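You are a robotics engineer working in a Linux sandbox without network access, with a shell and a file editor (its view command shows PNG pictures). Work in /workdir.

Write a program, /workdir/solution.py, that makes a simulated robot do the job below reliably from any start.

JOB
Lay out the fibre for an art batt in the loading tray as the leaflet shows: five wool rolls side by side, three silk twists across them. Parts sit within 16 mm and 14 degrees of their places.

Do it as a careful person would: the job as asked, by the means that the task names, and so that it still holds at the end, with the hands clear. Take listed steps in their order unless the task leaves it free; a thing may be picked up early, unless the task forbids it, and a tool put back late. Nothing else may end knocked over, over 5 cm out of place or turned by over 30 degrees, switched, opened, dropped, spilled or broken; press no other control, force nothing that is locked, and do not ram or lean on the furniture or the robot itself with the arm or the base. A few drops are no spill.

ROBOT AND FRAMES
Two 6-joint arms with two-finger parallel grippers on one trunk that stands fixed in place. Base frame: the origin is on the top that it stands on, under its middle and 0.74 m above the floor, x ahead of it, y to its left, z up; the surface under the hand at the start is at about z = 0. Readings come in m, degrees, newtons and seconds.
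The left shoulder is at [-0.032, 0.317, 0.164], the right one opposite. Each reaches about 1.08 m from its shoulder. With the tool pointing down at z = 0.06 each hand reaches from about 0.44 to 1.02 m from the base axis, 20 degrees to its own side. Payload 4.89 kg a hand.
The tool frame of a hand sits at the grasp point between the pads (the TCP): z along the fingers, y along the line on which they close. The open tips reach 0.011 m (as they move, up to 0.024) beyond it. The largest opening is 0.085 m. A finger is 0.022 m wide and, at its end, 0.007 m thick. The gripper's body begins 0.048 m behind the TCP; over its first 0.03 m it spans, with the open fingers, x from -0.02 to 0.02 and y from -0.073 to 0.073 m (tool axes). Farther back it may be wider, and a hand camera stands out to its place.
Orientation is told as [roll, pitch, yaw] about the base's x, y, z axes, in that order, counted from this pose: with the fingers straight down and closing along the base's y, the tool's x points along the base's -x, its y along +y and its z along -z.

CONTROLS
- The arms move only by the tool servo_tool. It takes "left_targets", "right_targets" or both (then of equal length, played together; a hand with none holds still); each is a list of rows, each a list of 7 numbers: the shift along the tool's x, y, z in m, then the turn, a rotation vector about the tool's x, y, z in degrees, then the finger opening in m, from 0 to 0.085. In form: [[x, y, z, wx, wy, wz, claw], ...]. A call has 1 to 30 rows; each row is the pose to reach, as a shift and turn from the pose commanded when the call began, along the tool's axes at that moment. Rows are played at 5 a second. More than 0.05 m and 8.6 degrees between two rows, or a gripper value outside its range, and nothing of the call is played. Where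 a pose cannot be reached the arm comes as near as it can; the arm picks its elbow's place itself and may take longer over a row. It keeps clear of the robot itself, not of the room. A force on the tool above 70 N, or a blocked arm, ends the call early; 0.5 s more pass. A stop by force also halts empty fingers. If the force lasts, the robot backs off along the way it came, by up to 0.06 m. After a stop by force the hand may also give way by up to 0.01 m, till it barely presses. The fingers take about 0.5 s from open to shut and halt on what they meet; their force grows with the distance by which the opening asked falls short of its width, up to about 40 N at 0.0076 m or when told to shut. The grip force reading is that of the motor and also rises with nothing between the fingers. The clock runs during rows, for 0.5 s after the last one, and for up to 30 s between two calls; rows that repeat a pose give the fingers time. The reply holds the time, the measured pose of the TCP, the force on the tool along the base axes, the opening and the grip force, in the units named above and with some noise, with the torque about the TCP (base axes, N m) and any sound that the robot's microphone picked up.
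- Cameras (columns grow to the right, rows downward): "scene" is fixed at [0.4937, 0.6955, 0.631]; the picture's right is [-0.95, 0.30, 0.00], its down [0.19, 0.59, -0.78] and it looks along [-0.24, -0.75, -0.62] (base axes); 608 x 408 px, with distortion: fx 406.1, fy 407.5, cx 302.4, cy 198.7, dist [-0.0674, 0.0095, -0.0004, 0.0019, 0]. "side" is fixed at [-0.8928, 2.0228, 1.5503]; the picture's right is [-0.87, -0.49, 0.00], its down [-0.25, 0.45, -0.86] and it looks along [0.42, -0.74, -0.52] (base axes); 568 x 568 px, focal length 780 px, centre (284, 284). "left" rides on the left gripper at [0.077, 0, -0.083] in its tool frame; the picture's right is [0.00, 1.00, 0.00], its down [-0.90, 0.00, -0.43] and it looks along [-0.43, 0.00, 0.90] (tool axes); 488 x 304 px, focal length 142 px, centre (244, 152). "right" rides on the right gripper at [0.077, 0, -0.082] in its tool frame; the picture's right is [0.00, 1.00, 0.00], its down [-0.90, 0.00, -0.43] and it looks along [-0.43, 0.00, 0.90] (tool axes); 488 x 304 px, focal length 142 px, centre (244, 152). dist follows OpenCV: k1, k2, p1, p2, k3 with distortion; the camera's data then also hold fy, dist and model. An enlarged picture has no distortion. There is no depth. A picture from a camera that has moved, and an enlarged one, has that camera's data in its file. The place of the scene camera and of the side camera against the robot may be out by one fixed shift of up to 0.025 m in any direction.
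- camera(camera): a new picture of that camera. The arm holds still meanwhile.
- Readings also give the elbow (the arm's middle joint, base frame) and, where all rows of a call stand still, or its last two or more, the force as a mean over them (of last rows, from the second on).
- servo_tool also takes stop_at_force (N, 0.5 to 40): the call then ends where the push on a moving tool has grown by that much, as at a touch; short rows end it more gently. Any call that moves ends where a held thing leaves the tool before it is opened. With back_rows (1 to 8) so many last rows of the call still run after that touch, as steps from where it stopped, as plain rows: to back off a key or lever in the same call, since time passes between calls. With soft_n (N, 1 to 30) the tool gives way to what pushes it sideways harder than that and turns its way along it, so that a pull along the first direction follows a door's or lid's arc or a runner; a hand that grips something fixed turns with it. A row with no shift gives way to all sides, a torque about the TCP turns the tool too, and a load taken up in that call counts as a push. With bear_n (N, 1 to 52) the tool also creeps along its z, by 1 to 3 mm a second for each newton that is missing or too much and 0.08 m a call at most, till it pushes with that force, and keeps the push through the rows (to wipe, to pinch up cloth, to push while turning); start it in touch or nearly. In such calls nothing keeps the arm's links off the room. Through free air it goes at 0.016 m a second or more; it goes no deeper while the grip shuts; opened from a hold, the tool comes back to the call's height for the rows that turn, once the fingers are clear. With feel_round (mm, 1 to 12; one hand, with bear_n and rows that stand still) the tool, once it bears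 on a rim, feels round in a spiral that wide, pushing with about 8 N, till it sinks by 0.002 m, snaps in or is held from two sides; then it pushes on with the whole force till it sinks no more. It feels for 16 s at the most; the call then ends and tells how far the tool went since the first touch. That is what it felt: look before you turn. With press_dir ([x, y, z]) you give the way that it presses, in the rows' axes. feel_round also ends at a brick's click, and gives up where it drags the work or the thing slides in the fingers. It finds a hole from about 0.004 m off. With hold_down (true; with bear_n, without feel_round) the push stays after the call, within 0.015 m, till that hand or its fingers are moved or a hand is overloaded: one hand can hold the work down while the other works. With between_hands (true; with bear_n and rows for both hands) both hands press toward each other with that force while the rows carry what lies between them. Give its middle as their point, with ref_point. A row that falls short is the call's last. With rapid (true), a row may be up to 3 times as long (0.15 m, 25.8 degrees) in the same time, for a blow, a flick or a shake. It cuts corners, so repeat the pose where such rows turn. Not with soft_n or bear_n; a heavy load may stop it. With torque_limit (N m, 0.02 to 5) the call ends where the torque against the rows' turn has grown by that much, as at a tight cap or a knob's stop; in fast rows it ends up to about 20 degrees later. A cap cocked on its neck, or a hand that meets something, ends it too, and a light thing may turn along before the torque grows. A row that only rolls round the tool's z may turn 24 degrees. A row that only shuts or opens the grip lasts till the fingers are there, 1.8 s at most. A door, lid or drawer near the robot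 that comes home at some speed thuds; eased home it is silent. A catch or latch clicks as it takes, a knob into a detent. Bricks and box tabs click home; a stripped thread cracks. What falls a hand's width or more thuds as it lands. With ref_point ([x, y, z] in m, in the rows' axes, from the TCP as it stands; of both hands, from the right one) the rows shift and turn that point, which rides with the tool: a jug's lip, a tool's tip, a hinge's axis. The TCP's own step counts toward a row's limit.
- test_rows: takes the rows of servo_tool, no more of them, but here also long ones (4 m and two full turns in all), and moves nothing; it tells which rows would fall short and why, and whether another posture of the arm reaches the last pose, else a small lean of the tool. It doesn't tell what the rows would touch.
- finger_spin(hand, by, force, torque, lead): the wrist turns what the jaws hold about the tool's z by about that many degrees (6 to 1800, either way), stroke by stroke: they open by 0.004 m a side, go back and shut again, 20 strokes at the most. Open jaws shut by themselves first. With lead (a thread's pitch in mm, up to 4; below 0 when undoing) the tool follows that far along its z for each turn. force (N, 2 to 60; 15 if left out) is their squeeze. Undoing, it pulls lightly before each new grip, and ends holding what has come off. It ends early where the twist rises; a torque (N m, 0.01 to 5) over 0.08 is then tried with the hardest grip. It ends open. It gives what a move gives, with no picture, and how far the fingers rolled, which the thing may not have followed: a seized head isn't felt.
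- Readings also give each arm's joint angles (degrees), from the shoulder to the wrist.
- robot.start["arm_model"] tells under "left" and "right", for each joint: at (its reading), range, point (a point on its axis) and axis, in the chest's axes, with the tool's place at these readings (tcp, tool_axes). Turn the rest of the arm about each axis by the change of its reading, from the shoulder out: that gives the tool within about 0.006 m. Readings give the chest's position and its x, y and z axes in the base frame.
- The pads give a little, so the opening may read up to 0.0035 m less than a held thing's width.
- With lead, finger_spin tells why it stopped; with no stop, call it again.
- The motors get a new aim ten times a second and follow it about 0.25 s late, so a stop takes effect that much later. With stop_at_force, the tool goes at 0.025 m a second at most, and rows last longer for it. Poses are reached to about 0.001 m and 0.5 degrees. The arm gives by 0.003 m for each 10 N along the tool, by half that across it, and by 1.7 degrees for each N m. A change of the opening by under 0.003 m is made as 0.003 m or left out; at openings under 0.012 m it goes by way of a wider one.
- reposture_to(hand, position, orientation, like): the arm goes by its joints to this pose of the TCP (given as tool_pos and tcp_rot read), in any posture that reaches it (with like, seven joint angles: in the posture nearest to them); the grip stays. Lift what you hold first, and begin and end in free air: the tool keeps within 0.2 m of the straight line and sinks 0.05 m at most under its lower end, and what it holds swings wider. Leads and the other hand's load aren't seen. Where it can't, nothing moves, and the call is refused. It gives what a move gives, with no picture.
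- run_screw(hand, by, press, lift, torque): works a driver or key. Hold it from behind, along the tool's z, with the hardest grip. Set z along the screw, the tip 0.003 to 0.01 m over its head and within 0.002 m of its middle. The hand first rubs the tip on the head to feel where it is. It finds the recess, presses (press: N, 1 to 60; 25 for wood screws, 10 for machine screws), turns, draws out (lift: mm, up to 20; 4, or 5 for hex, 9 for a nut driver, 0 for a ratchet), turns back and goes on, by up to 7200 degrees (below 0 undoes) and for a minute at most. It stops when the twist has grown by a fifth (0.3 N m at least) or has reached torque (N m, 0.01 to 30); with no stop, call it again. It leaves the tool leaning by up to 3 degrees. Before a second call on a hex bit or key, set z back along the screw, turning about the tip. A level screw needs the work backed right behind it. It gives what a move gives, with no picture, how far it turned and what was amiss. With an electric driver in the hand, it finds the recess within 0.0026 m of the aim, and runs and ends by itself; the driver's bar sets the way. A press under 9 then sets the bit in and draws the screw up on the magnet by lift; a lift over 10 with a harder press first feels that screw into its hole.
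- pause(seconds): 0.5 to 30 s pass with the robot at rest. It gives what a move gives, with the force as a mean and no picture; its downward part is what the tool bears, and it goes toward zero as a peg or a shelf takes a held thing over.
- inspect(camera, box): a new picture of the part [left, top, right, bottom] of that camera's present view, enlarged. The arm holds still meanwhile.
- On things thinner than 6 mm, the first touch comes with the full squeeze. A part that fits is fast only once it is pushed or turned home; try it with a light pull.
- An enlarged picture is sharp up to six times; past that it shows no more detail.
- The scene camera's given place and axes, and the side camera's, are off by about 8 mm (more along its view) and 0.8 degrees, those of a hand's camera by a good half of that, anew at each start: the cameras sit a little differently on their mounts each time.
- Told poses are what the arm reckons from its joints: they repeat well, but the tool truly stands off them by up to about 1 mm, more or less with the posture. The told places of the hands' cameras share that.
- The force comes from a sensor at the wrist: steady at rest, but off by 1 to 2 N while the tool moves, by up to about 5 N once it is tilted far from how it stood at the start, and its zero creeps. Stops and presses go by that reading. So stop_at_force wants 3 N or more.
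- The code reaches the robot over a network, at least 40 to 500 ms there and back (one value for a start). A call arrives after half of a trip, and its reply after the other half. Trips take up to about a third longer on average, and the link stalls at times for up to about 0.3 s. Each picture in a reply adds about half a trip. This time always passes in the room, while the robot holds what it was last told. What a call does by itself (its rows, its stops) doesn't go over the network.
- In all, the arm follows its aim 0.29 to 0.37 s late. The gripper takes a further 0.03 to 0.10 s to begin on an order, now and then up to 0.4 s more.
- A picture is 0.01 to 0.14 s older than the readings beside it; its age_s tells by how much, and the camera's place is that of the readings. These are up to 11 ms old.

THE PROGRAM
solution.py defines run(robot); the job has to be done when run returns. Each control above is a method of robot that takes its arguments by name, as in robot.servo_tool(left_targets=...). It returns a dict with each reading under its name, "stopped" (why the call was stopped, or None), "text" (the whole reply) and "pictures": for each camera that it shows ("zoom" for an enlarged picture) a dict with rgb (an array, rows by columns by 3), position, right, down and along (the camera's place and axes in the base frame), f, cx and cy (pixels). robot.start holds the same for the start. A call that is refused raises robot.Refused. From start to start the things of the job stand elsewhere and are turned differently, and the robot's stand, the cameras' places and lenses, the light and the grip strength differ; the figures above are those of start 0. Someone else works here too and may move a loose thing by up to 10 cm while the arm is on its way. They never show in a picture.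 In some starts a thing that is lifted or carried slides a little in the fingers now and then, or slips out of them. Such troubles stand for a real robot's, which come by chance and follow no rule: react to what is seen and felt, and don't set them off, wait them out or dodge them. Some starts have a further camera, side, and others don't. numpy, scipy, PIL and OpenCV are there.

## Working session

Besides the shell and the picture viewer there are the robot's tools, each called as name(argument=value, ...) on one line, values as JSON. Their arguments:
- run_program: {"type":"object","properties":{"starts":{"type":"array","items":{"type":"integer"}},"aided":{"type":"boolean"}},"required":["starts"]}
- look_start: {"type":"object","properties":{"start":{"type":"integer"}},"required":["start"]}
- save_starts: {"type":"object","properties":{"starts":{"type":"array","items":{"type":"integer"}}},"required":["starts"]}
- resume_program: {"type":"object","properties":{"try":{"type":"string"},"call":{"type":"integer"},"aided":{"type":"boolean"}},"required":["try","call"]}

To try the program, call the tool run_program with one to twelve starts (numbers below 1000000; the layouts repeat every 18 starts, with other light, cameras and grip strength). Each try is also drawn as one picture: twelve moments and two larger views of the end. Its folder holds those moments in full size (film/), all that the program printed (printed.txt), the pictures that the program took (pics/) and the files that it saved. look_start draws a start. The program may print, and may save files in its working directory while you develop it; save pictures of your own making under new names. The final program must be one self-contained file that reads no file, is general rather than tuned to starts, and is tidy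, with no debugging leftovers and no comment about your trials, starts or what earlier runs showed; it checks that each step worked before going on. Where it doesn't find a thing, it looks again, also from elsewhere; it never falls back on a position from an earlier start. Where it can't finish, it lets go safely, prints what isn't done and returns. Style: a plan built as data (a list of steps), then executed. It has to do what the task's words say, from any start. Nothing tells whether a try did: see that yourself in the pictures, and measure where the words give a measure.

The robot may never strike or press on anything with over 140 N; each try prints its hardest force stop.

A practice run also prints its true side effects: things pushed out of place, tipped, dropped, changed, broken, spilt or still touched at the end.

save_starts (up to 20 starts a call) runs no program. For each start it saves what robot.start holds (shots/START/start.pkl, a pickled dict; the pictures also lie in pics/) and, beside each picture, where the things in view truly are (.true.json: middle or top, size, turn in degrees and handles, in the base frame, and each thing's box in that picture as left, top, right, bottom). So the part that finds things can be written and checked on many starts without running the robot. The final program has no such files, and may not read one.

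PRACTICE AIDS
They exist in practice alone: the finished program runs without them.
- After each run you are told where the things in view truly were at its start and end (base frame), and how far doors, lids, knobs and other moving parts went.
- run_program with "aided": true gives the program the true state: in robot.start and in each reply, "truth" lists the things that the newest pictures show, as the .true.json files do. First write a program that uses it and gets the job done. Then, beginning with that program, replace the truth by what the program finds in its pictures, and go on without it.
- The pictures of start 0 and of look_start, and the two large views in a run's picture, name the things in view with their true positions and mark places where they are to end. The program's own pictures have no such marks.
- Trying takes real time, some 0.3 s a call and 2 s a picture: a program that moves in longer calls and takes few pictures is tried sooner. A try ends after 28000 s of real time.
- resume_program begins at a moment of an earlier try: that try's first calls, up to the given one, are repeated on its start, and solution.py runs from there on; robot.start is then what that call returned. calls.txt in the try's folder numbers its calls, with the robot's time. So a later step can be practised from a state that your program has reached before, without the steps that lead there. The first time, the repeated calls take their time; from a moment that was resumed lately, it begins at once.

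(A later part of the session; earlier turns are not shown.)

View /workdir/pics/scenes0.png

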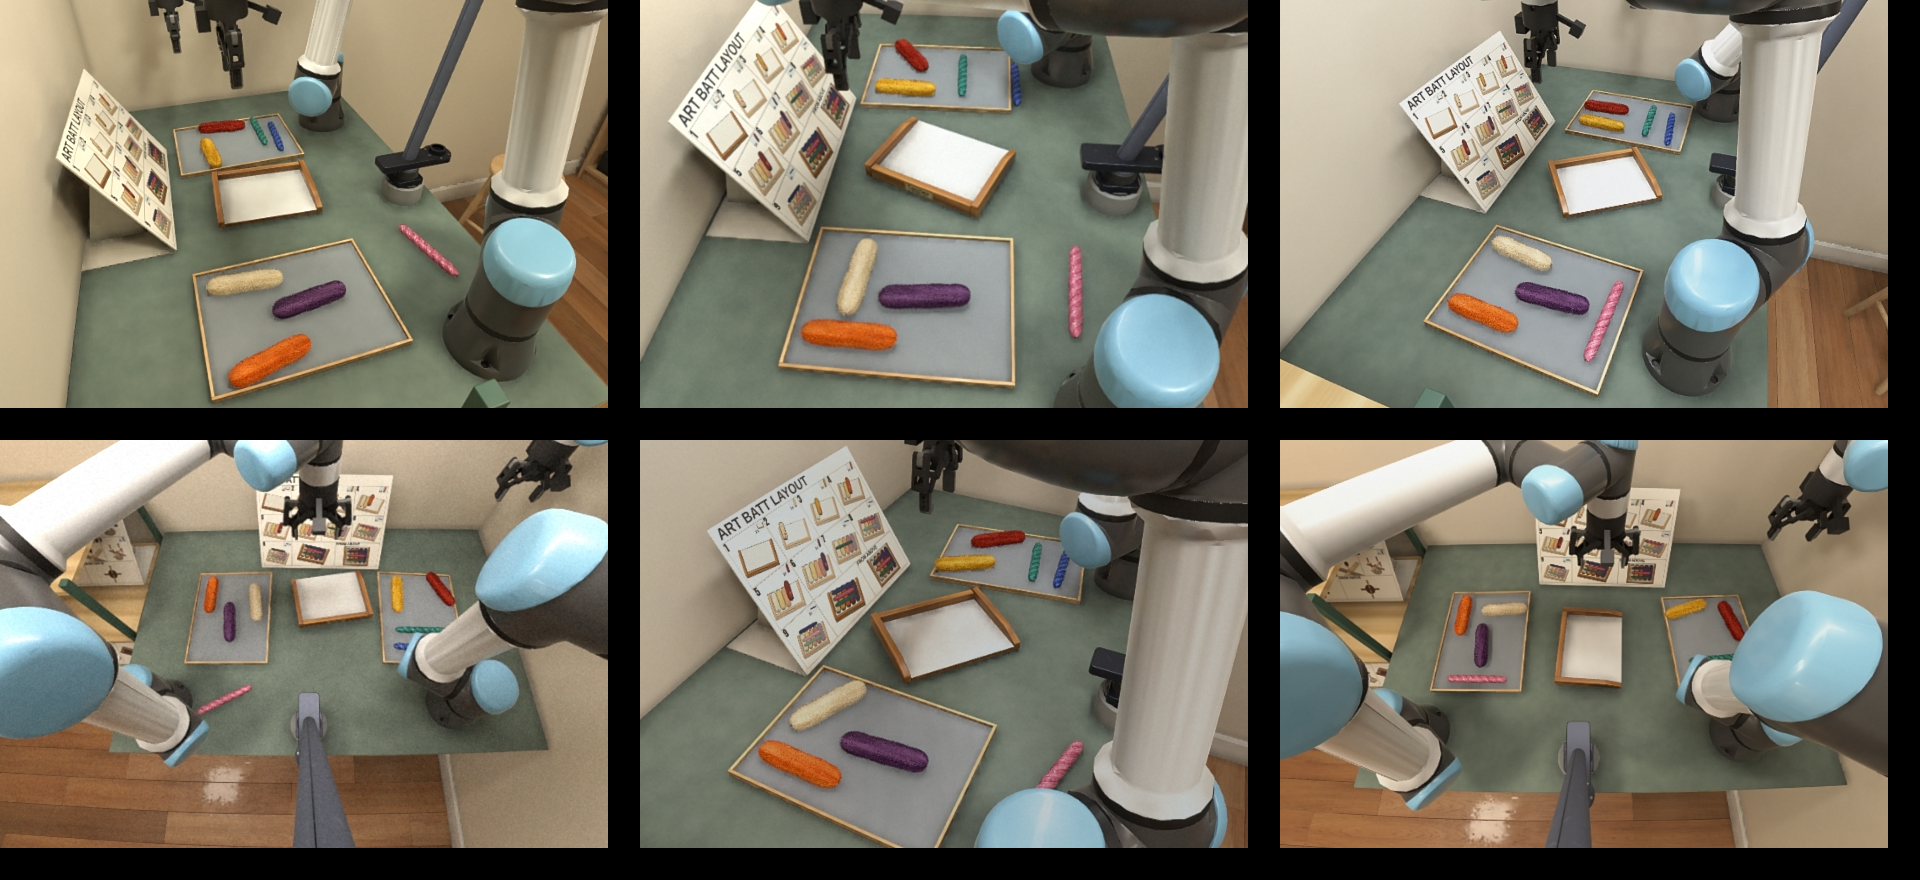

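View /workdir/pics/scenes1.png

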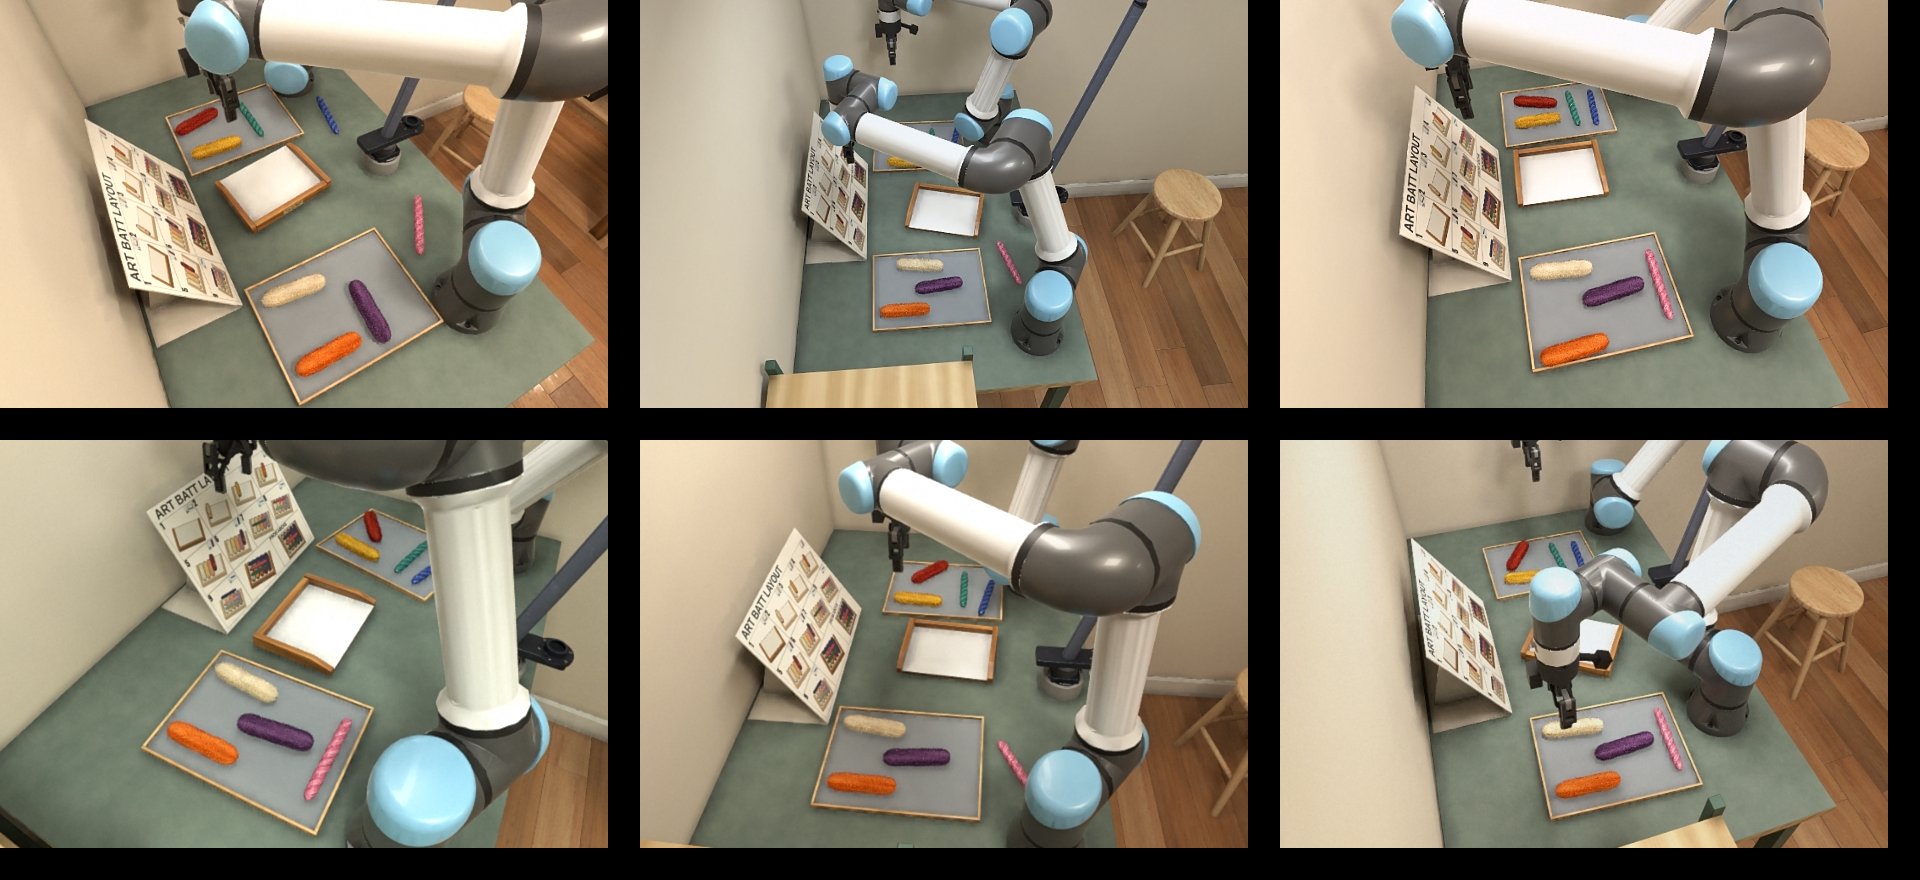

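View /workdir/pics/scenes2.png

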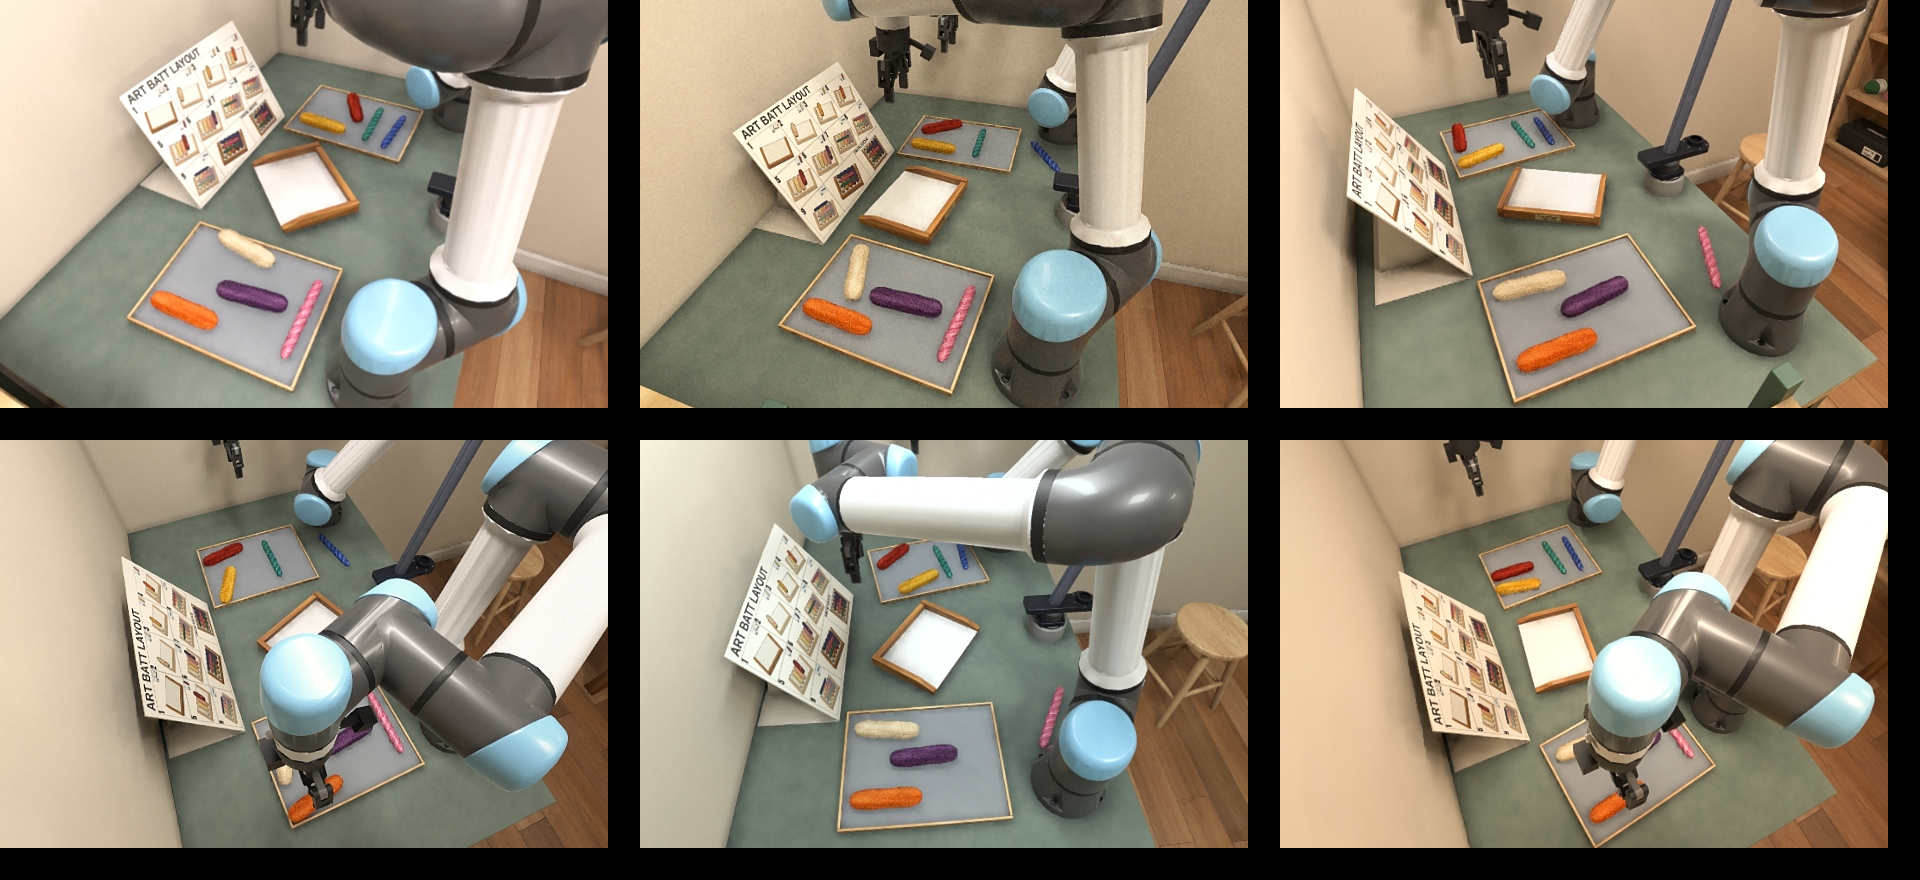

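```bash
cd /workdir; python3 - <<'E'
import json,glob,pickle
for i in range(18):
    th={}
    for f in glob.glob(f'shots/{i}/pics/*.true.json'):
        for t in json.load(open(f))['things']: th[t['name']]=t
    s=pickle.load(open(f'shots/{i}/start.pkl','rb'))
    print('==',i,s['left_tool_pos'],s['right_tool_pos'],s['pictures']['scene']['position'],s['chest position'],s['arm_model']['left']['point'][0])
    for n,t in sorted(th.items(),key=lambda x:x[0].split()[1:]): print('  ',n,t['centre'],t['size'],t['yaw'],t['tilt'] or '')
E
```

```text
== 0 [0.3849, -0.0525, 0.3327] [0.4719, -0.5157, 0.2587] [0.4937 0.6955 0.631 ] [0.0002, -0.0002, 0.1638] [0.06, 0.42, 0.0]
   art batt leaflet [0.648, -0.167, 0.133] [0.42, 0.193, 0.265] -90.0 
   second fibre tray [0.352, -0.356, 0.007] [0.26, 0.34, 0.013] -89.0 
   white loading tray [0.329, -0.086, 0.017] [0.242, 0.185, 0.034] -4.0 
   teal silk twist [0.274, -0.394, 0.014] [0.168, 0.02, 0.016] -89.0 
   pink silk twist [0.047, 0.198, 0.008] [0.168, 0.02, 0.016] 103.0 
   blue silk twist [0.232, -0.348, 0.014] [0.168, 0.02, 0.016] -93.0 
   cream wool roll [0.432, 0.18, 0.019] [0.139, 0.034, 0.026] -6.0 
   yellow wool roll [0.432, -0.303, 0.019] [0.139, 0.034, 0.026] 96.0 
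   orange wool roll [0.425, 0.35, 0.019] [0.139, 0.034, 0.026] 13.0 
   red wool roll [0.378, -0.441, 0.019] [0.139, 0.034, 0.026] -7.0 
   purple wool roll [0.327, 0.255, 0.019] [0.139, 0.034, 0.026] 6.0 
== 1 [0.4742, -0.0204, 0.2466] [0.3717, -0.5137, 0.3391] [0.2682 0.6544 0.6975] [0.0001, -0.0, 0.1639] [0.06, 0.42, 0.0]
   art batt leaflet [0.64, -0.055, 0.133] [0.42, 0.193, 0.265] -90.0 
   second fibre tray [0.357, -0.365, 0.007] [0.26, 0.34, 0.013] -90.0 
   first fibre tray [0.357, 0.255, 0.007] [0.26, 0.34, 0.013] -90.0 
   white loading tray [0.326, -0.055, 0.017] [0.242, 0.185, 0.034] 157.0 
   teal silk twist [0.302, -0.365, 0.014] [0.168, 0.02, 0.016] -88.0 
   pink silk twist [0.088, 0.217, 0.008] [0.168, 0.02, 0.016] 85.0 
   blue silk twist [0.175, -0.345, 0.008] [0.168, 0.02, 0.016] 92.0 
   cream wool roll [0.439, 0.224, 0.019] [0.139, 0.034, 0.026] 85.0 
   yellow wool roll [0.432, -0.295, 0.019] [0.139, 0.034, 0.026] -3.0 
   orange wool roll [0.432, 0.33, 0.019] [0.139, 0.034, 0.026] 0.0 
   red wool roll [0.435, -0.433, 0.02] [0.139, 0.034, 0.026] -55.0 1
   purple wool roll [0.327, 0.255, 0.019] [0.139, 0.034, 0.026] 6.0 
== 2 [0.4744, -0.0129, 0.2611] [0.3536, -0.4356, 0.3062] [0.1077 0.7854 0.6749] [-0.0001, 0.0001, 0.164] [0.06, 0.42, 0.0]
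   art batt leaflet [0.639, 0.009, 0.133] [0.42, 0.193, 0.265] -92.0 
   second fibre tray [0.313, -0.274, 0.007] [0.26, 0.34, 0.013] -92.0 
   white loading tray [0.316, 0.042, 0.017] [0.242, 0.185, 0.034] 32.0 
   teal silk twist [0.258, -0.273, 0.014] [0.168, 0.02, 0.016] -90.0 
   pink silk twist [0.208, 0.407, 0.014] [0.168, 0.02, 0.016] -95.0 
   blue silk twist [0.192, -0.245, 0.014] [0.168, 0.02, 0.016] -86.0 
   cream wool roll [0.412, 0.317, 0.019] [0.139, 0.034, 0.026] -10.0 
   yellow wool roll [0.39, -0.206, 0.019] [0.139, 0.034, 0.026] -5.0 
   orange wool roll [0.423, 0.467, 0.019] [0.139, 0.034, 0.026] -4.0 
   red wool roll [0.401, -0.299, 0.019] [0.139, 0.034, 0.026] 1.0 
   purple wool roll [0.313, 0.399, 0.019] [0.139, 0.034, 0.026] 2.0 
== 3 [0.3878, -0.0183, 0.3354] [0.5056, -0.525, 0.3501] [-8.620e-02 -2.000e-04  8.084e-01] [0.0, -0.0, 0.1638] [0.06, 0.42, 0.0]
   art batt leaflet [0.644, -0.049, 0.133] [0.42, 0.193, 0.265] -92.0 
   second fibre tray [0.349, -0.37, 0.007] [0.26, 0.34, 0.013] -93.0 
   first fibre tray [0.357, 0.255, 0.007] [0.26, 0.34, 0.013] -90.0 
   white loading tray [0.417, -0.078, 0.017] [0.242, 0.185, 0.034] -81.0 
   teal silk twist [0.295, -0.367, 0.014] [0.168, 0.02, 0.016] -91.0 
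   pink silk twist [0.075, 0.247, 0.008] [0.168, 0.02, 0.016] -63.0 
   blue silk twist [0.23, -0.353, 0.014] [0.168, 0.02, 0.016] -97.0 
   cream wool roll [0.4, 0.174, 0.019] [0.139, 0.034, 0.026] 8.0 
   yellow wool roll [0.428, -0.304, 0.019] [0.139, 0.034, 0.026] -6.0 
   orange wool roll [0.432, 0.33, 0.019] [0.139, 0.034, 0.026] 0.0 
   red wool roll [0.449, -0.457, 0.02] [0.139, 0.034, 0.026] -156.0 1
   purple wool roll [0.327, 0.255, 0.019] [0.139, 0.034, 0.026] 6.0 
== 4 [0.3833, -0.0639, 0.2943] [0.5375, -0.5542, 0.3455] [0.0562 0.6845 0.681 ] [0.0001, 0.0001, 0.1641] [0.06, 0.42, 0.0]
   art batt leaflet [0.64, -0.055, 0.133] [0.42, 0.193, 0.265] -90.0 
   first fibre tray [0.357, 0.255, 0.007] [0.26, 0.34, 0.013] -90.0 
   second fibre tray [0.328, -0.384, 0.007] [0.26, 0.34, 0.013] -81.0 
   white loading tray [0.363, -0.054, 0.017] [0.242, 0.185, 0.034] 49.0 
   teal silk twist [0.273, -0.392, 0.014] [0.168, 0.02, 0.016] -79.0 
   pink silk twist [0.076, 0.182, 0.008] [0.168, 0.02, 0.016] 74.0 
   blue silk twist [0.208, -0.392, 0.014] [0.168, 0.02, 0.016] -85.0 
   cream wool roll [0.458, 0.208, 0.019] [0.139, 0.034, 0.026] 65.0 
   yellow wool roll [0.418, -0.304, 0.02] [0.139, 0.034, 0.026] 33.0 1
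   orange wool roll [0.432, 0.33, 0.019] [0.139, 0.034, 0.026] 0.0 
   red wool roll [0.386, -0.446, 0.019] [0.139, 0.034, 0.026] 39.0 
   purple wool roll [0.327, 0.255, 0.019] [0.139, 0.034, 0.026] 6.0 
== 5 [0.3844, -0.056, 0.2921] [0.4315, -0.4842, 0.3358] [-0.0803 -0.0009  0.813 ] [-0.0002, -0.0001, 0.1639] [0.06, 0.42, 0.0]
   art batt leaflet [0.638, -0.079, 0.133] [0.42, 0.193, 0.265] -92.0 
   second fibre tray [0.325, -0.403, 0.007] [0.26, 0.34, 0.013] -88.0 
   white loading tray [0.312, -0.033, 0.017] [0.242, 0.185, 0.034] 176.0 
   teal silk twist [0.27, -0.405, 0.014] [0.168, 0.02, 0.016] -86.0 
   pink silk twist [0.21, 0.29, 0.014] [0.168, 0.02, 0.016] -91.0 
   blue silk twist [0.205, -0.398, 0.014] [0.168, 0.02, 0.016] -92.0 
   cream wool roll [0.441, 0.237, 0.019] [0.139, 0.034, 0.026] 93.0 
   yellow wool roll [0.44, -0.338, 0.02] [0.139, 0.034, 0.026] -70.0 1
   orange wool roll [0.42, 0.366, 0.019] [0.139, 0.034, 0.026] 0.0 
   red wool roll [0.398, -0.473, 0.019] [0.139, 0.034, 0.026] -167.0 
   purple wool roll [0.315, 0.29, 0.019] [0.139, 0.034, 0.026] 6.0 
== 6 [0.3846, -0.0545, 0.3229] [0.3527, -0.4352, 0.343] [0.5163 0.55   0.8301] [0.0001, -0.0001, 0.1641] [0.06, 0.42, 0.0]
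   art batt leaflet [0.59, -0.005, 0.133] [0.42, 0.193, 0.265] -90.0 
   second fibre tray [0.307, -0.315, 0.007] [0.26, 0.34, 0.013] -90.0 
   white loading tray [0.299, -0.057, 0.017] [0.242, 0.185, 0.034] -171.0 
   teal silk twist [0.252, -0.315, 0.014] [0.168, 0.02, 0.016] -88.0 
   pink silk twist [0.033, 0.215, 0.008] [0.168, 0.02, 0.016] -126.0 
   blue silk twist [0.037, -0.227, 0.008] [0.168, 0.02, 0.016] 80.0 
   cream wool roll [0.382, 0.23, 0.019] [0.139, 0.034, 0.026] -6.0 
   yellow wool roll [0.382, -0.245, 0.019] [0.139, 0.034, 0.026] -3.0 
   orange wool roll [0.382, 0.38, 0.019] [0.139, 0.034, 0.026] 0.0 
   red wool roll [0.397, -0.373, 0.019] [0.139, 0.034, 0.026] 14.0 
   purple wool roll [0.264, 0.342, 0.019] [0.139, 0.034, 0.026] 87.0 
== 7 [0.5597, -0.0366, 0.3207] [0.4301, -0.5603, 0.2819] [0.3896 1.0536 1.3659] [0.0, 0.0001, 0.1641] [0.06, 0.42, 0.0]
   art batt leaflet [0.642, -0.074, 0.133] [0.42, 0.193, 0.265] -90.0 
   second fibre tray [0.353, -0.366, 0.007] [0.26, 0.34, 0.013] -92.0 
   white loading tray [0.281, -0.038, 0.017] [0.242, 0.185, 0.034] -15.0 
   teal silk twist [0.298, -0.364, 0.014] [0.168, 0.02, 0.016] -90.0 
   pink silk twist [0.103, 0.184, 0.008] [0.168, 0.02, 0.016] 105.0 
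   blue silk twist [0.214, -0.384, 0.014] [0.168, 0.02, 0.016] 74.0 
   cream wool roll [0.381, 0.177, 0.019] [0.139, 0.034, 0.026] 172.0 
   yellow wool roll [0.403, -0.27, 0.019] [0.139, 0.034, 0.026] 173.0 
   orange wool roll [0.432, 0.33, 0.019] [0.139, 0.034, 0.026] 0.0 
   red wool roll [0.401, -0.412, 0.019] [0.139, 0.034, 0.026] 112.0 
   purple wool roll [0.327, 0.255, 0.019] [0.139, 0.034, 0.026] 6.0 
== 8 [0.5608, -0.0192, 0.3345] [0.3467, -0.4422, 0.3429] [0.4602 0.604  0.8109] [-0.0001, -0.0001, 0.164] [0.06, 0.42, 0.0]
   art batt leaflet [0.645, 0.017, 0.133] [0.42, 0.193, 0.265] -90.0 
   second fibre tray [0.355, -0.323, 0.007] [0.26, 0.34, 0.013] -90.0 
   white loading tray [0.387, -0.062, 0.017] [0.242, 0.185, 0.034] -2.0 
   teal silk twist [0.3, -0.323, 0.014] [0.168, 0.02, 0.016] -88.0 
   pink silk twist [0.222, 0.305, 0.014] [0.168, 0.02, 0.016] -91.0 
   blue silk twist [0.235, -0.312, 0.014] [0.168, 0.02, 0.016] -94.0 
   cream wool roll [0.432, 0.23, 0.019] [0.139, 0.034, 0.026] -6.0 
   yellow wool roll [0.418, -0.281, 0.019] [0.139, 0.034, 0.026] 180.0 
   orange wool roll [0.437, 0.41, 0.019] [0.139, 0.034, 0.026] -176.0 1
   red wool roll [0.414, -0.37, 0.019] [0.139, 0.034, 0.026] 162.0 
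   purple wool roll [0.327, 0.305, 0.019] [0.139, 0.034, 0.026] 6.0 
== 9 [0.5979, 0.0043, 0.2828] [0.3365, -0.4492, 0.286] [0.0711 0.6892 0.7052] [-0.0, -0.0001, 0.164] [0.06, 0.42, 0.0]
   art batt leaflet [0.639, -0.043, 0.133] [0.42, 0.193, 0.265] -90.0 
   second fibre tray [0.325, -0.301, 0.007] [0.26, 0.34, 0.013] -104.0 
   white loading tray [0.381, 0.048, 0.017] [0.242, 0.185, 0.034] 90.0 
   teal silk twist [0.272, -0.288, 0.014] [0.168, 0.02, 0.016] -102.0 
   pink silk twist [0.212, 0.335, 0.014] [0.168, 0.02, 0.016] -89.0 
   blue silk twist [0.211, -0.263, 0.014] [0.168, 0.02, 0.016] -108.0 
   cream wool roll [0.425, 0.269, 0.019] [0.139, 0.034, 0.026] -4.0 
   yellow wool roll [0.414, -0.251, 0.019] [0.139, 0.034, 0.026] -17.0 
   orange wool roll [0.419, 0.419, 0.019] [0.139, 0.034, 0.026] 2.0 
   red wool roll [0.416, -0.365, 0.019] [0.139, 0.034, 0.026] 121.0 
   purple wool roll [0.317, 0.34, 0.019] [0.139, 0.034, 0.026] 8.0 
== 10 [0.3872, -0.0291, 0.339] [0.4671, -0.5367, 0.3321] [0.2151 0.9118 0.9761] [-0.0, 0.0002, 0.164] [0.06, 0.42, 0.0]
   art batt leaflet [0.644, -0.033, 0.133] [0.42, 0.193, 0.265] -89.0 
   second fibre tray [0.317, -0.357, 0.007] [0.26, 0.34, 0.013] -90.0 
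   first fibre tray [0.357, 0.255, 0.007] [0.26, 0.34, 0.013] -90.0 
   white loading tray [0.285, -0.088, 0.017] [0.242, 0.185, 0.034] -3.0 
   teal silk twist [0.262, -0.357, 0.014] [0.168, 0.02, 0.016] -88.0 
   pink silk twist [0.11, 0.262, 0.008] [0.168, 0.02, 0.016] 119.0 
   blue silk twist [0.193, -0.325, 0.014] [0.168, 0.02, 0.016] 79.0 
   cream wool roll [0.432, 0.18, 0.019] [0.139, 0.034, 0.026] -6.0 
   yellow wool roll [0.392, -0.288, 0.019] [0.139, 0.034, 0.026] -3.0 
   orange wool roll [0.432, 0.33, 0.019] [0.139, 0.034, 0.026] 0.0 
   red wool roll [0.371, -0.428, 0.019] [0.139, 0.034, 0.026] 47.0 
   purple wool roll [0.327, 0.255, 0.019] [0.139, 0.034, 0.026] 6.0 
== 11 [0.4682, 0.4656, 0.2572] [0.3268, -0.344, 0.2859] [0.586  0.993  1.0391] [-0.0, -0.0, 0.164] [0.06, 0.42, 0.0]
   first fibre tray [0.346, 0.453, 0.007] [0.26, 0.34, 0.013] -94.0 
   second fibre tray [0.334, -0.258, 0.007] [0.26, 0.34, 0.013] -90.0 
   white loading tray [0.333, 0.105, 0.017] [0.242, 0.185, 0.034] 148.0 
   teal silk twist [0.279, -0.258, 0.014] [0.168, 0.02, 0.016] -88.0 
   pink silk twist [0.211, 0.461, 0.014] [0.168, 0.02, 0.016] -95.0 
   blue silk twist [0.214, -0.248, 0.014] [0.168, 0.02, 0.016] -94.0 
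   cream wool roll [0.416, 0.373, 0.019] [0.139, 0.034, 0.026] -10.0 
   yellow wool roll [0.395, -0.192, 0.019] [0.139, 0.034, 0.026] 172.0 
   orange wool roll [0.425, 0.523, 0.019] [0.139, 0.034, 0.026] -4.0 
   red wool roll [0.401, -0.305, 0.019] [0.139, 0.034, 0.026] -123.0 
   purple wool roll [0.316, 0.455, 0.019] [0.139, 0.034, 0.026] 2.0 
== 12 [0.3836, -0.0624, 0.3466] [0.3421, -0.4451, 0.3411] [0.0653 0.7081 0.7236] [-0.0001, 0.0001, 0.1641] [0.06, 0.42, 0.0]
   art batt leaflet [0.635, -0.006, 0.133] [0.42, 0.193, 0.265] -92.0 
   second fibre tray [0.332, -0.273, 0.007] [0.26, 0.34, 0.013] -92.0 
   white loading tray [0.356, 0.044, 0.017] [0.242, 0.185, 0.034] -44.0 
   teal silk twist [0.277, -0.271, 0.014] [0.168, 0.02, 0.016] -90.0 
   pink silk twist [0.211, 0.364, 0.014] [0.168, 0.02, 0.016] -89.0 
   blue silk twist [0.212, -0.26, 0.014] [0.168, 0.02, 0.016] -96.0 
   cream wool roll [0.383, 0.272, 0.019] [0.139, 0.034, 0.026] -9.0 1
   yellow wool roll [0.409, -0.205, 0.019] [0.139, 0.034, 0.026] -5.0 
   orange wool roll [0.418, 0.447, 0.019] [0.139, 0.034, 0.026] 2.0 
   red wool roll [0.351, -0.321, 0.019] [0.139, 0.034, 0.026] 117.0 
   purple wool roll [0.316, 0.368, 0.019] [0.139, 0.034, 0.026] 8.0 
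== 13 [0.4728, -0.042, 0.2532] [0.4453, -0.4037, 0.2594] [0.1302 0.7864 0.638 ] [0.0002, -0.0001, 0.164] [0.06, 0.42, 0.0]
   art batt leaflet [0.644, 0.05, 0.133] [0.42, 0.193, 0.265] -91.0 
   second fibre tray [0.357, -0.265, 0.007] [0.26, 0.34, 0.013] -90.0 
   white loading tray [0.395, 0.067, 0.017] [0.242, 0.185, 0.034] -99.0 
   teal silk twist [0.302, -0.265, 0.014] [0.168, 0.02, 0.016] -88.0 
   pink silk twist [0.208, 0.374, 0.014] [0.168, 0.02, 0.016] -96.0 
   blue silk twist [0.101, -0.254, 0.008] [0.168, 0.02, 0.016] 122.0 
   cream wool roll [0.435, 0.321, 0.019] [0.139, 0.034, 0.026] 108.0 
   yellow wool roll [0.432, -0.195, 0.019] [0.139, 0.034, 0.026] -3.0 
   orange wool roll [0.423, 0.432, 0.019] [0.139, 0.034, 0.026] -5.0 
   red wool roll [0.44, -0.322, 0.019] [0.139, 0.034, 0.026] 39.0 
   purple wool roll [0.312, 0.366, 0.019] [0.139, 0.034, 0.026] 1.0 
== 14 [0.3857, -0.0491, 0.338] [0.3727, -0.5549, 0.3497] [0.537  0.6617 0.6671] [0.0001, -0.0001, 0.1639] [0.06, 0.42, 0.0]
   art batt leaflet [0.608, -0.116, 0.133] [0.42, 0.193, 0.265] -92.0 
   second fibre tray [0.314, -0.374, 0.007] [0.26, 0.34, 0.013] -88.0 
   white loading tray [0.273, -0.069, 0.017] [0.242, 0.185, 0.034] 148.0 
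   teal silk twist [0.259, -0.376, 0.014] [0.168, 0.02, 0.016] -86.0 
   pink silk twist [0.05, 0.253, 0.008] [0.168, 0.02, 0.016] 64.0 
   blue silk twist [0.194, -0.368, 0.014] [0.168, 0.02, 0.016] -92.0 
   cream wool roll [0.422, 0.177, 0.019] [0.139, 0.034, 0.026] -7.0 
   yellow wool roll [0.401, -0.304, 0.019] [0.139, 0.034, 0.026] 15.0 
   orange wool roll [0.425, 0.327, 0.019] [0.139, 0.034, 0.026] -1.0 
   red wool roll [0.44, -0.428, 0.02] [0.139, 0.034, 0.026] -97.0 1
   purple wool roll [0.318, 0.254, 0.019] [0.139, 0.034, 0.026] 5.0 
== 15 [0.4599, 0.4412, 0.3325] [0.3415, -0.4456, 0.245] [0.4953 0.5639 0.8992] [-0.0001, 0.0002, 0.1642] [0.06, 0.42, 0.0]
   second fibre tray [0.357, -0.265, 0.007] [0.26, 0.34, 0.013] -90.0 
   first fibre tray [0.348, 0.363, 0.007] [0.26, 0.34, 0.013] -87.0 
   white loading tray [0.295, 0.063, 0.017] [0.242, 0.185, 0.034] 25.0 
   teal silk twist [0.302, -0.265, 0.014] [0.168, 0.02, 0.016] -88.0 
   pink silk twist [0.213, 0.356, 0.014] [0.168, 0.02, 0.016] -88.0 
   blue silk twist [0.096, -0.231, 0.008] [0.168, 0.02, 0.016] 102.0 
   cream wool roll [0.473, 0.341, 0.019] [0.139, 0.034, 0.026] 74.0 
   yellow wool roll [0.464, -0.203, 0.02] [0.139, 0.034, 0.026] 68.0 1
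   orange wool roll [0.439, 0.461, 0.019] [0.139, 0.034, 0.026] -164.0 
   red wool roll [0.447, -0.334, 0.019] [0.139, 0.034, 0.026] 13.0 
   purple wool roll [0.318, 0.361, 0.019] [0.139, 0.034, 0.026] 9.0 
== 16 [0.4747, -0.0027, 0.2544] [0.3321, -0.4526, 0.3289] [0.3461 0.6736 0.798 ] [-0.0, -0.0001, 0.1639] [0.06, 0.42, 0.0]
   art batt leaflet [0.641, 0.034, 0.133] [0.42, 0.193, 0.265] -90.0 
   second fibre tray [0.319, -0.292, 0.007] [0.26, 0.34, 0.013] -78.0 
   white loading tray [0.329, 0.041, 0.017] [0.242, 0.185, 0.034] 55.0 
   teal silk twist [0.265, -0.303, 0.014] [0.168, 0.02, 0.016] -76.0 
   pink silk twist [0.054, 0.271, 0.008] [0.168, 0.02, 0.016] -120.0 
   blue silk twist [0.197, -0.341, 0.014] [0.168, 0.02, 0.016] 93.0 
   cream wool roll [0.432, 0.28, 0.019] [0.139, 0.034, 0.026] -6.0 
   yellow wool roll [0.344, -0.205, 0.019] [0.139, 0.034, 0.026] 32.0 
   orange wool roll [0.432, 0.43, 0.019] [0.139, 0.034, 0.026] 0.0 
   red wool roll [0.423, -0.337, 0.019] [0.139, 0.034, 0.026] 49.0 
   purple wool roll [0.354, 0.347, 0.019] [0.139, 0.034, 0.026] -178.0 
== 17 [0.4393, 0.4926, 0.3302] [0.4419, -0.3453, 0.2846] [0.5265 0.6076 0.8877] [-0.0, -0.0001, 0.1639] [0.06, 0.42, 0.0]
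   second fibre tray [0.317, -0.243, 0.007] [0.26, 0.34, 0.013] -87.0 
   first fibre tray [0.344, 0.437, 0.007] [0.26, 0.34, 0.013] -83.0 
   white loading tray [0.38, 0.086, 0.017] [0.242, 0.185, 0.034] -96.0 
   teal silk twist [0.262, -0.246, 0.014] [0.168, 0.02, 0.016] -85.0 
   pink silk twist [0.21, 0.421, 0.014] [0.168, 0.02, 0.016] -84.0 
   blue silk twist [0.197, -0.239, 0.014] [0.168, 0.02, 0.016] -91.0 
   cream wool roll [0.427, 0.371, 0.019] [0.139, 0.034, 0.026] 1.0 
   yellow wool roll [0.413, -0.168, 0.02] [0.139, 0.034, 0.026] 170.0 1
   orange wool roll [0.409, 0.52, 0.019] [0.139, 0.034, 0.026] 7.0 
   red wool roll [0.41, -0.237, 0.019] [0.139, 0.034, 0.026] 179.0 
   purple wool roll [0.314, 0.433, 0.019] [0.139, 0.034, 0.026] 13.0 
```

```bash
cd /workdir; cat > solution.py <<'E'
import numpy as np
from PIL import Image
def run(robot):
    def z(cam,box,name):
        r=robot.inspect(camera=cam,box=box)
        print(r['text'])
        p=r['pictures']['zoom']
        print({k:(v.shape if k=='rgb' else v) for k,v in p.items()})
        Image.fromarray(p['rgb']).save(name+'.png')
    z('left',[110,160,290,300],'a')
    # move the left hand aside, back
    r=robot.servo_tool(left_targets=[[0.0,0.04*(i+1),0,0,0,0,0.085] for i in range(8)])
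    print(r['text']); print(list(r['pictures']))
    r=robot.camera(camera='scene')
    z('scene',[245,10,410,155],'b')
    z('scene',[255,70,335,150],'c')
    z('scene',[320,70,400,150],'d')
    z('scene',[260,155,360,260],'e')
E
```

```text
(no output)
```

run_program(starts=[5])

```text
start 5: the program ran to its end; ended at 4 s after 7 calls; force stops 0; side effects: none; picture: runs/003_start5/film.png
truly, at the start (base frame, m): white loading tray middle [0.312, -0.033, 0.017], turned 176.0 degrees; cream wool roll middle [0.441, 0.237, 0.019], turned 93.0 degrees; yellow wool roll middle [0.44, -0.338, 0.02], turned -70.0 degrees; orange wool roll middle [0.42, 0.366, 0.019], turned 0.0 degrees; red wool roll middle [0.398, -0.473, 0.019], turned -167.0 degrees; purple wool roll middle [0.315, 0.29, 0.019], turned 6.0 degrees; teal silk twist middle [0.27, -0.405, 0.014], turned -86.0 degrees; pink silk twist middle [0.21, 0.29, 0.014], turned -91.0 degrees; blue silk twist middle [0.205, -0.398, 0.014], turned -92.0 degrees; art batt leaflet middle [0.638, -0.079, 0.133], turned -92.0 degrees; second fibre tray middle [0.325, -0.403, 0.007], turned -88.0 degrees
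truly, at the end (base frame, m): white loading tray middle [0.312, -0.033, 0.017], turned 176.0 degrees; cream wool roll middle [0.441, 0.237, 0.019], turned 93.0 degrees; yellow wool roll middle [0.44, -0.338, 0.02], turned -70.0 degrees; orange wool roll middle [0.42, 0.366, 0.019], turned 0.0 degrees; red wool roll middle [0.398, -0.473, 0.019], turned -167.0 degrees; purple wool roll middle [0.315, 0.29, 0.019], turned 6.0 degrees; teal silk twist middle [0.27, -0.405, 0.014], turned -86.0 degrees; pink silk twist middle [0.21, 0.29, 0.014], turned -91.0 degrees; blue silk twist middle [0.205, -0.398, 0.014], turned -92.0 degrees; first fibre tray middle [0.345, 0.29, 0.007], turned -90.0 degrees; second fibre tray middle [0.325, -0.403, 0.007], turned -88.0 degrees
2.17 times; it has an f, cx and cy of its own
{'position': array([ 0.3065, -0.0558,  0.3758]), 'right': array([ 1.3e-03,  1.0e+00, -3.0e-04]), 'down': array([ 0.9026, -0.0011,  0.4304]), 'along': array([ 4.304e-01, -8.000e-04, -9.026e-01]), 'f': 308.5, 'cx': 339.5, 'cy': -17.4, 'age_s': 0.046, 'rgb': (304, 488, 3)}
time_s: 2.6
left_tool_pos: [0.3841, 0.2634, 0.292]
left_tcp_rot: [-0.2, -0.1, -0.1]
left_force: [0.0, -0.1, 0.3]
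left_moment: [0.0, -0.01, 0.0]
left_width: 0.0853
left_grasp_force: 0.2
left_joint angles: [3.8, -21.8, 0.0, 115.4, 93.7, 89.8, 3.7]
left_elbow: [-0.0979, 0.4229, 0.5589]
right_tool_pos: [0.4315, -0.4841, 0.3358]
right_tcp_rot: [0.0, -0.1, 0.0]
right_force: [0.3, 0.2, 0.4]
right_moment: [-0.02, 0.05, 0.02]
right_width: 0.0853
right_grasp_force: 0.2
right_joint angles: [-30.7, -19.2, 0.0, 107.4, 88.2, 89.9, -30.7]
right_elbow: [-0.0569, -0.3429, 0.5649]
left joints allow a turn about the tool's z of: [170.0, -170.0]
chest position: [-0.0002, -0.0001, 0.1639]
chest axes: [[1.0, 0.0001, 0.0], [-0.0001, 1.0, 0.0], [0.0, 0.0, 1.0]]
head pan, tilt: [-0.6, 62.7]
[]
2.71 times; it has an f, cx and cy of its own
{'position': array([-0.0803, -0.0009,  0.813 ]), 'right': array([-0.0108, -0.9999,  0.    ]), 'down': array([-0.8888,  0.0096, -0.4582]), 'along': array([ 0.4582, -0.005 , -0.8888]), 'f': 801.8, 'cx': 234.1, 'cy': 527.7, 'age_s': 0.024, 'rgb': (410, 608, 3)}
5.02 times; it has an f, cx and cy of its own
{'position': array([-0.0803, -0.0009,  0.813 ]), 'right': array([-0.0108, -0.9999,  0.    ]), 'down': array([-0.8888,  0.0096, -0.4582]), 'along': array([ 0.4582, -0.005 , -0.8888]), 'f': 1485.2, 'cx': 342.4, 'cy': 653.7, 'age_s': 0.047, 'rgb': (410, 608, 3)}
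5.00 times; it has an f, cx and cy of its own
{'position': array([-0.0803, -0.0009,  0.813 ]), 'right': array([-0.0109, -0.9999,  0.    ]), 'down': array([-0.8888,  0.0097, -0.4582]), 'along': array([ 0.4582, -0.005 , -0.8888]), 'f': 1476.9, 'cx': 12.1, 'cy': 652.4, 'age_s': 0.051, 'rgb': (410, 608, 3)}
3.90 times; it has an f, cx and cy of its own
{'position': array([-0.0803, -0.0009,  0.813 ]), 'right': array([-0.0109, -0.9999,  0.    ]), 'down': array([-0.8888,  0.0097, -0.4582]), 'along': array([ 0.4582, -0.005 , -0.8888]), 'f': 1152.6, 'cx': 274.4, 'cy': 170.2, 'age_s': 0.044, 'rgb': (410, 608, 3)}
```

View /workdir/runs/002_start1/pics/000_scene.png

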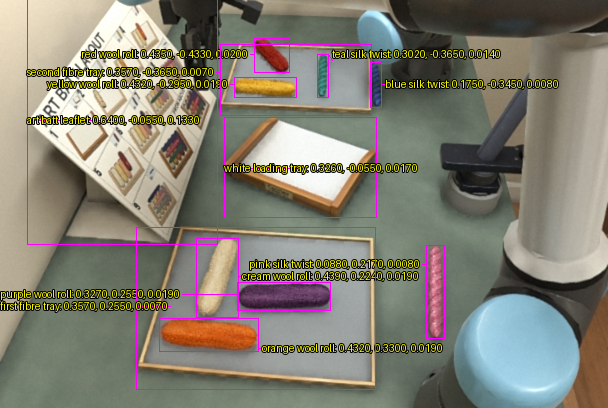

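```bash
cd /workdir; ls runs/003_start5 runs/003_start5/*/; cat runs/003_start5/calls.txt; python3 - <<'E'
from PIL import Image
import glob
fs=[glob.glob(f'/workdir/runs/003_start5/**/{n}.png',recursive=True)[0] for n in 'abcde']
W=Image.new('RGB',(608*3,410*2))
for j,f in enumerate(fs): W.paste(Image.open(f),((j%3)*608,(j//3)*410))
W.save('/workdir/pics/m.png')
E
```

```text
runs/003_start5:
a.png
b.png
c.png
calls.txt
d.png
e.png
film
film.png
pics
printed.txt
solution.py

runs/003_start5/film/:
00_0s.png
01_0s.png
02_0s.png
03_3s.png
04_3s.png
05_3s.png
06_3s.png
07_3s.png
08_3s.png
09_4s.png
10_4s.png
11_4s.png

runs/003_start5/pics/:
000_left.json
000_left.png
000_right.json
000_right.png
000_scene.json
000_scene.png
000_side.json
000_side.png
001_zoom.json
001_zoom.png
003_scene.json
003_scene.png
004_zoom.json
004_zoom.png
005_zoom.json
005_zoom.png
006_zoom.json
006_zoom.png
007_zoom.json
007_zoom.png
1 0.1 s inspect
2 2.6 s servo_tool
3 2.7 s camera
4 2.9 s inspect
5 3.1 s inspect
6 3.4 s inspect
7 3.7 s inspect
```

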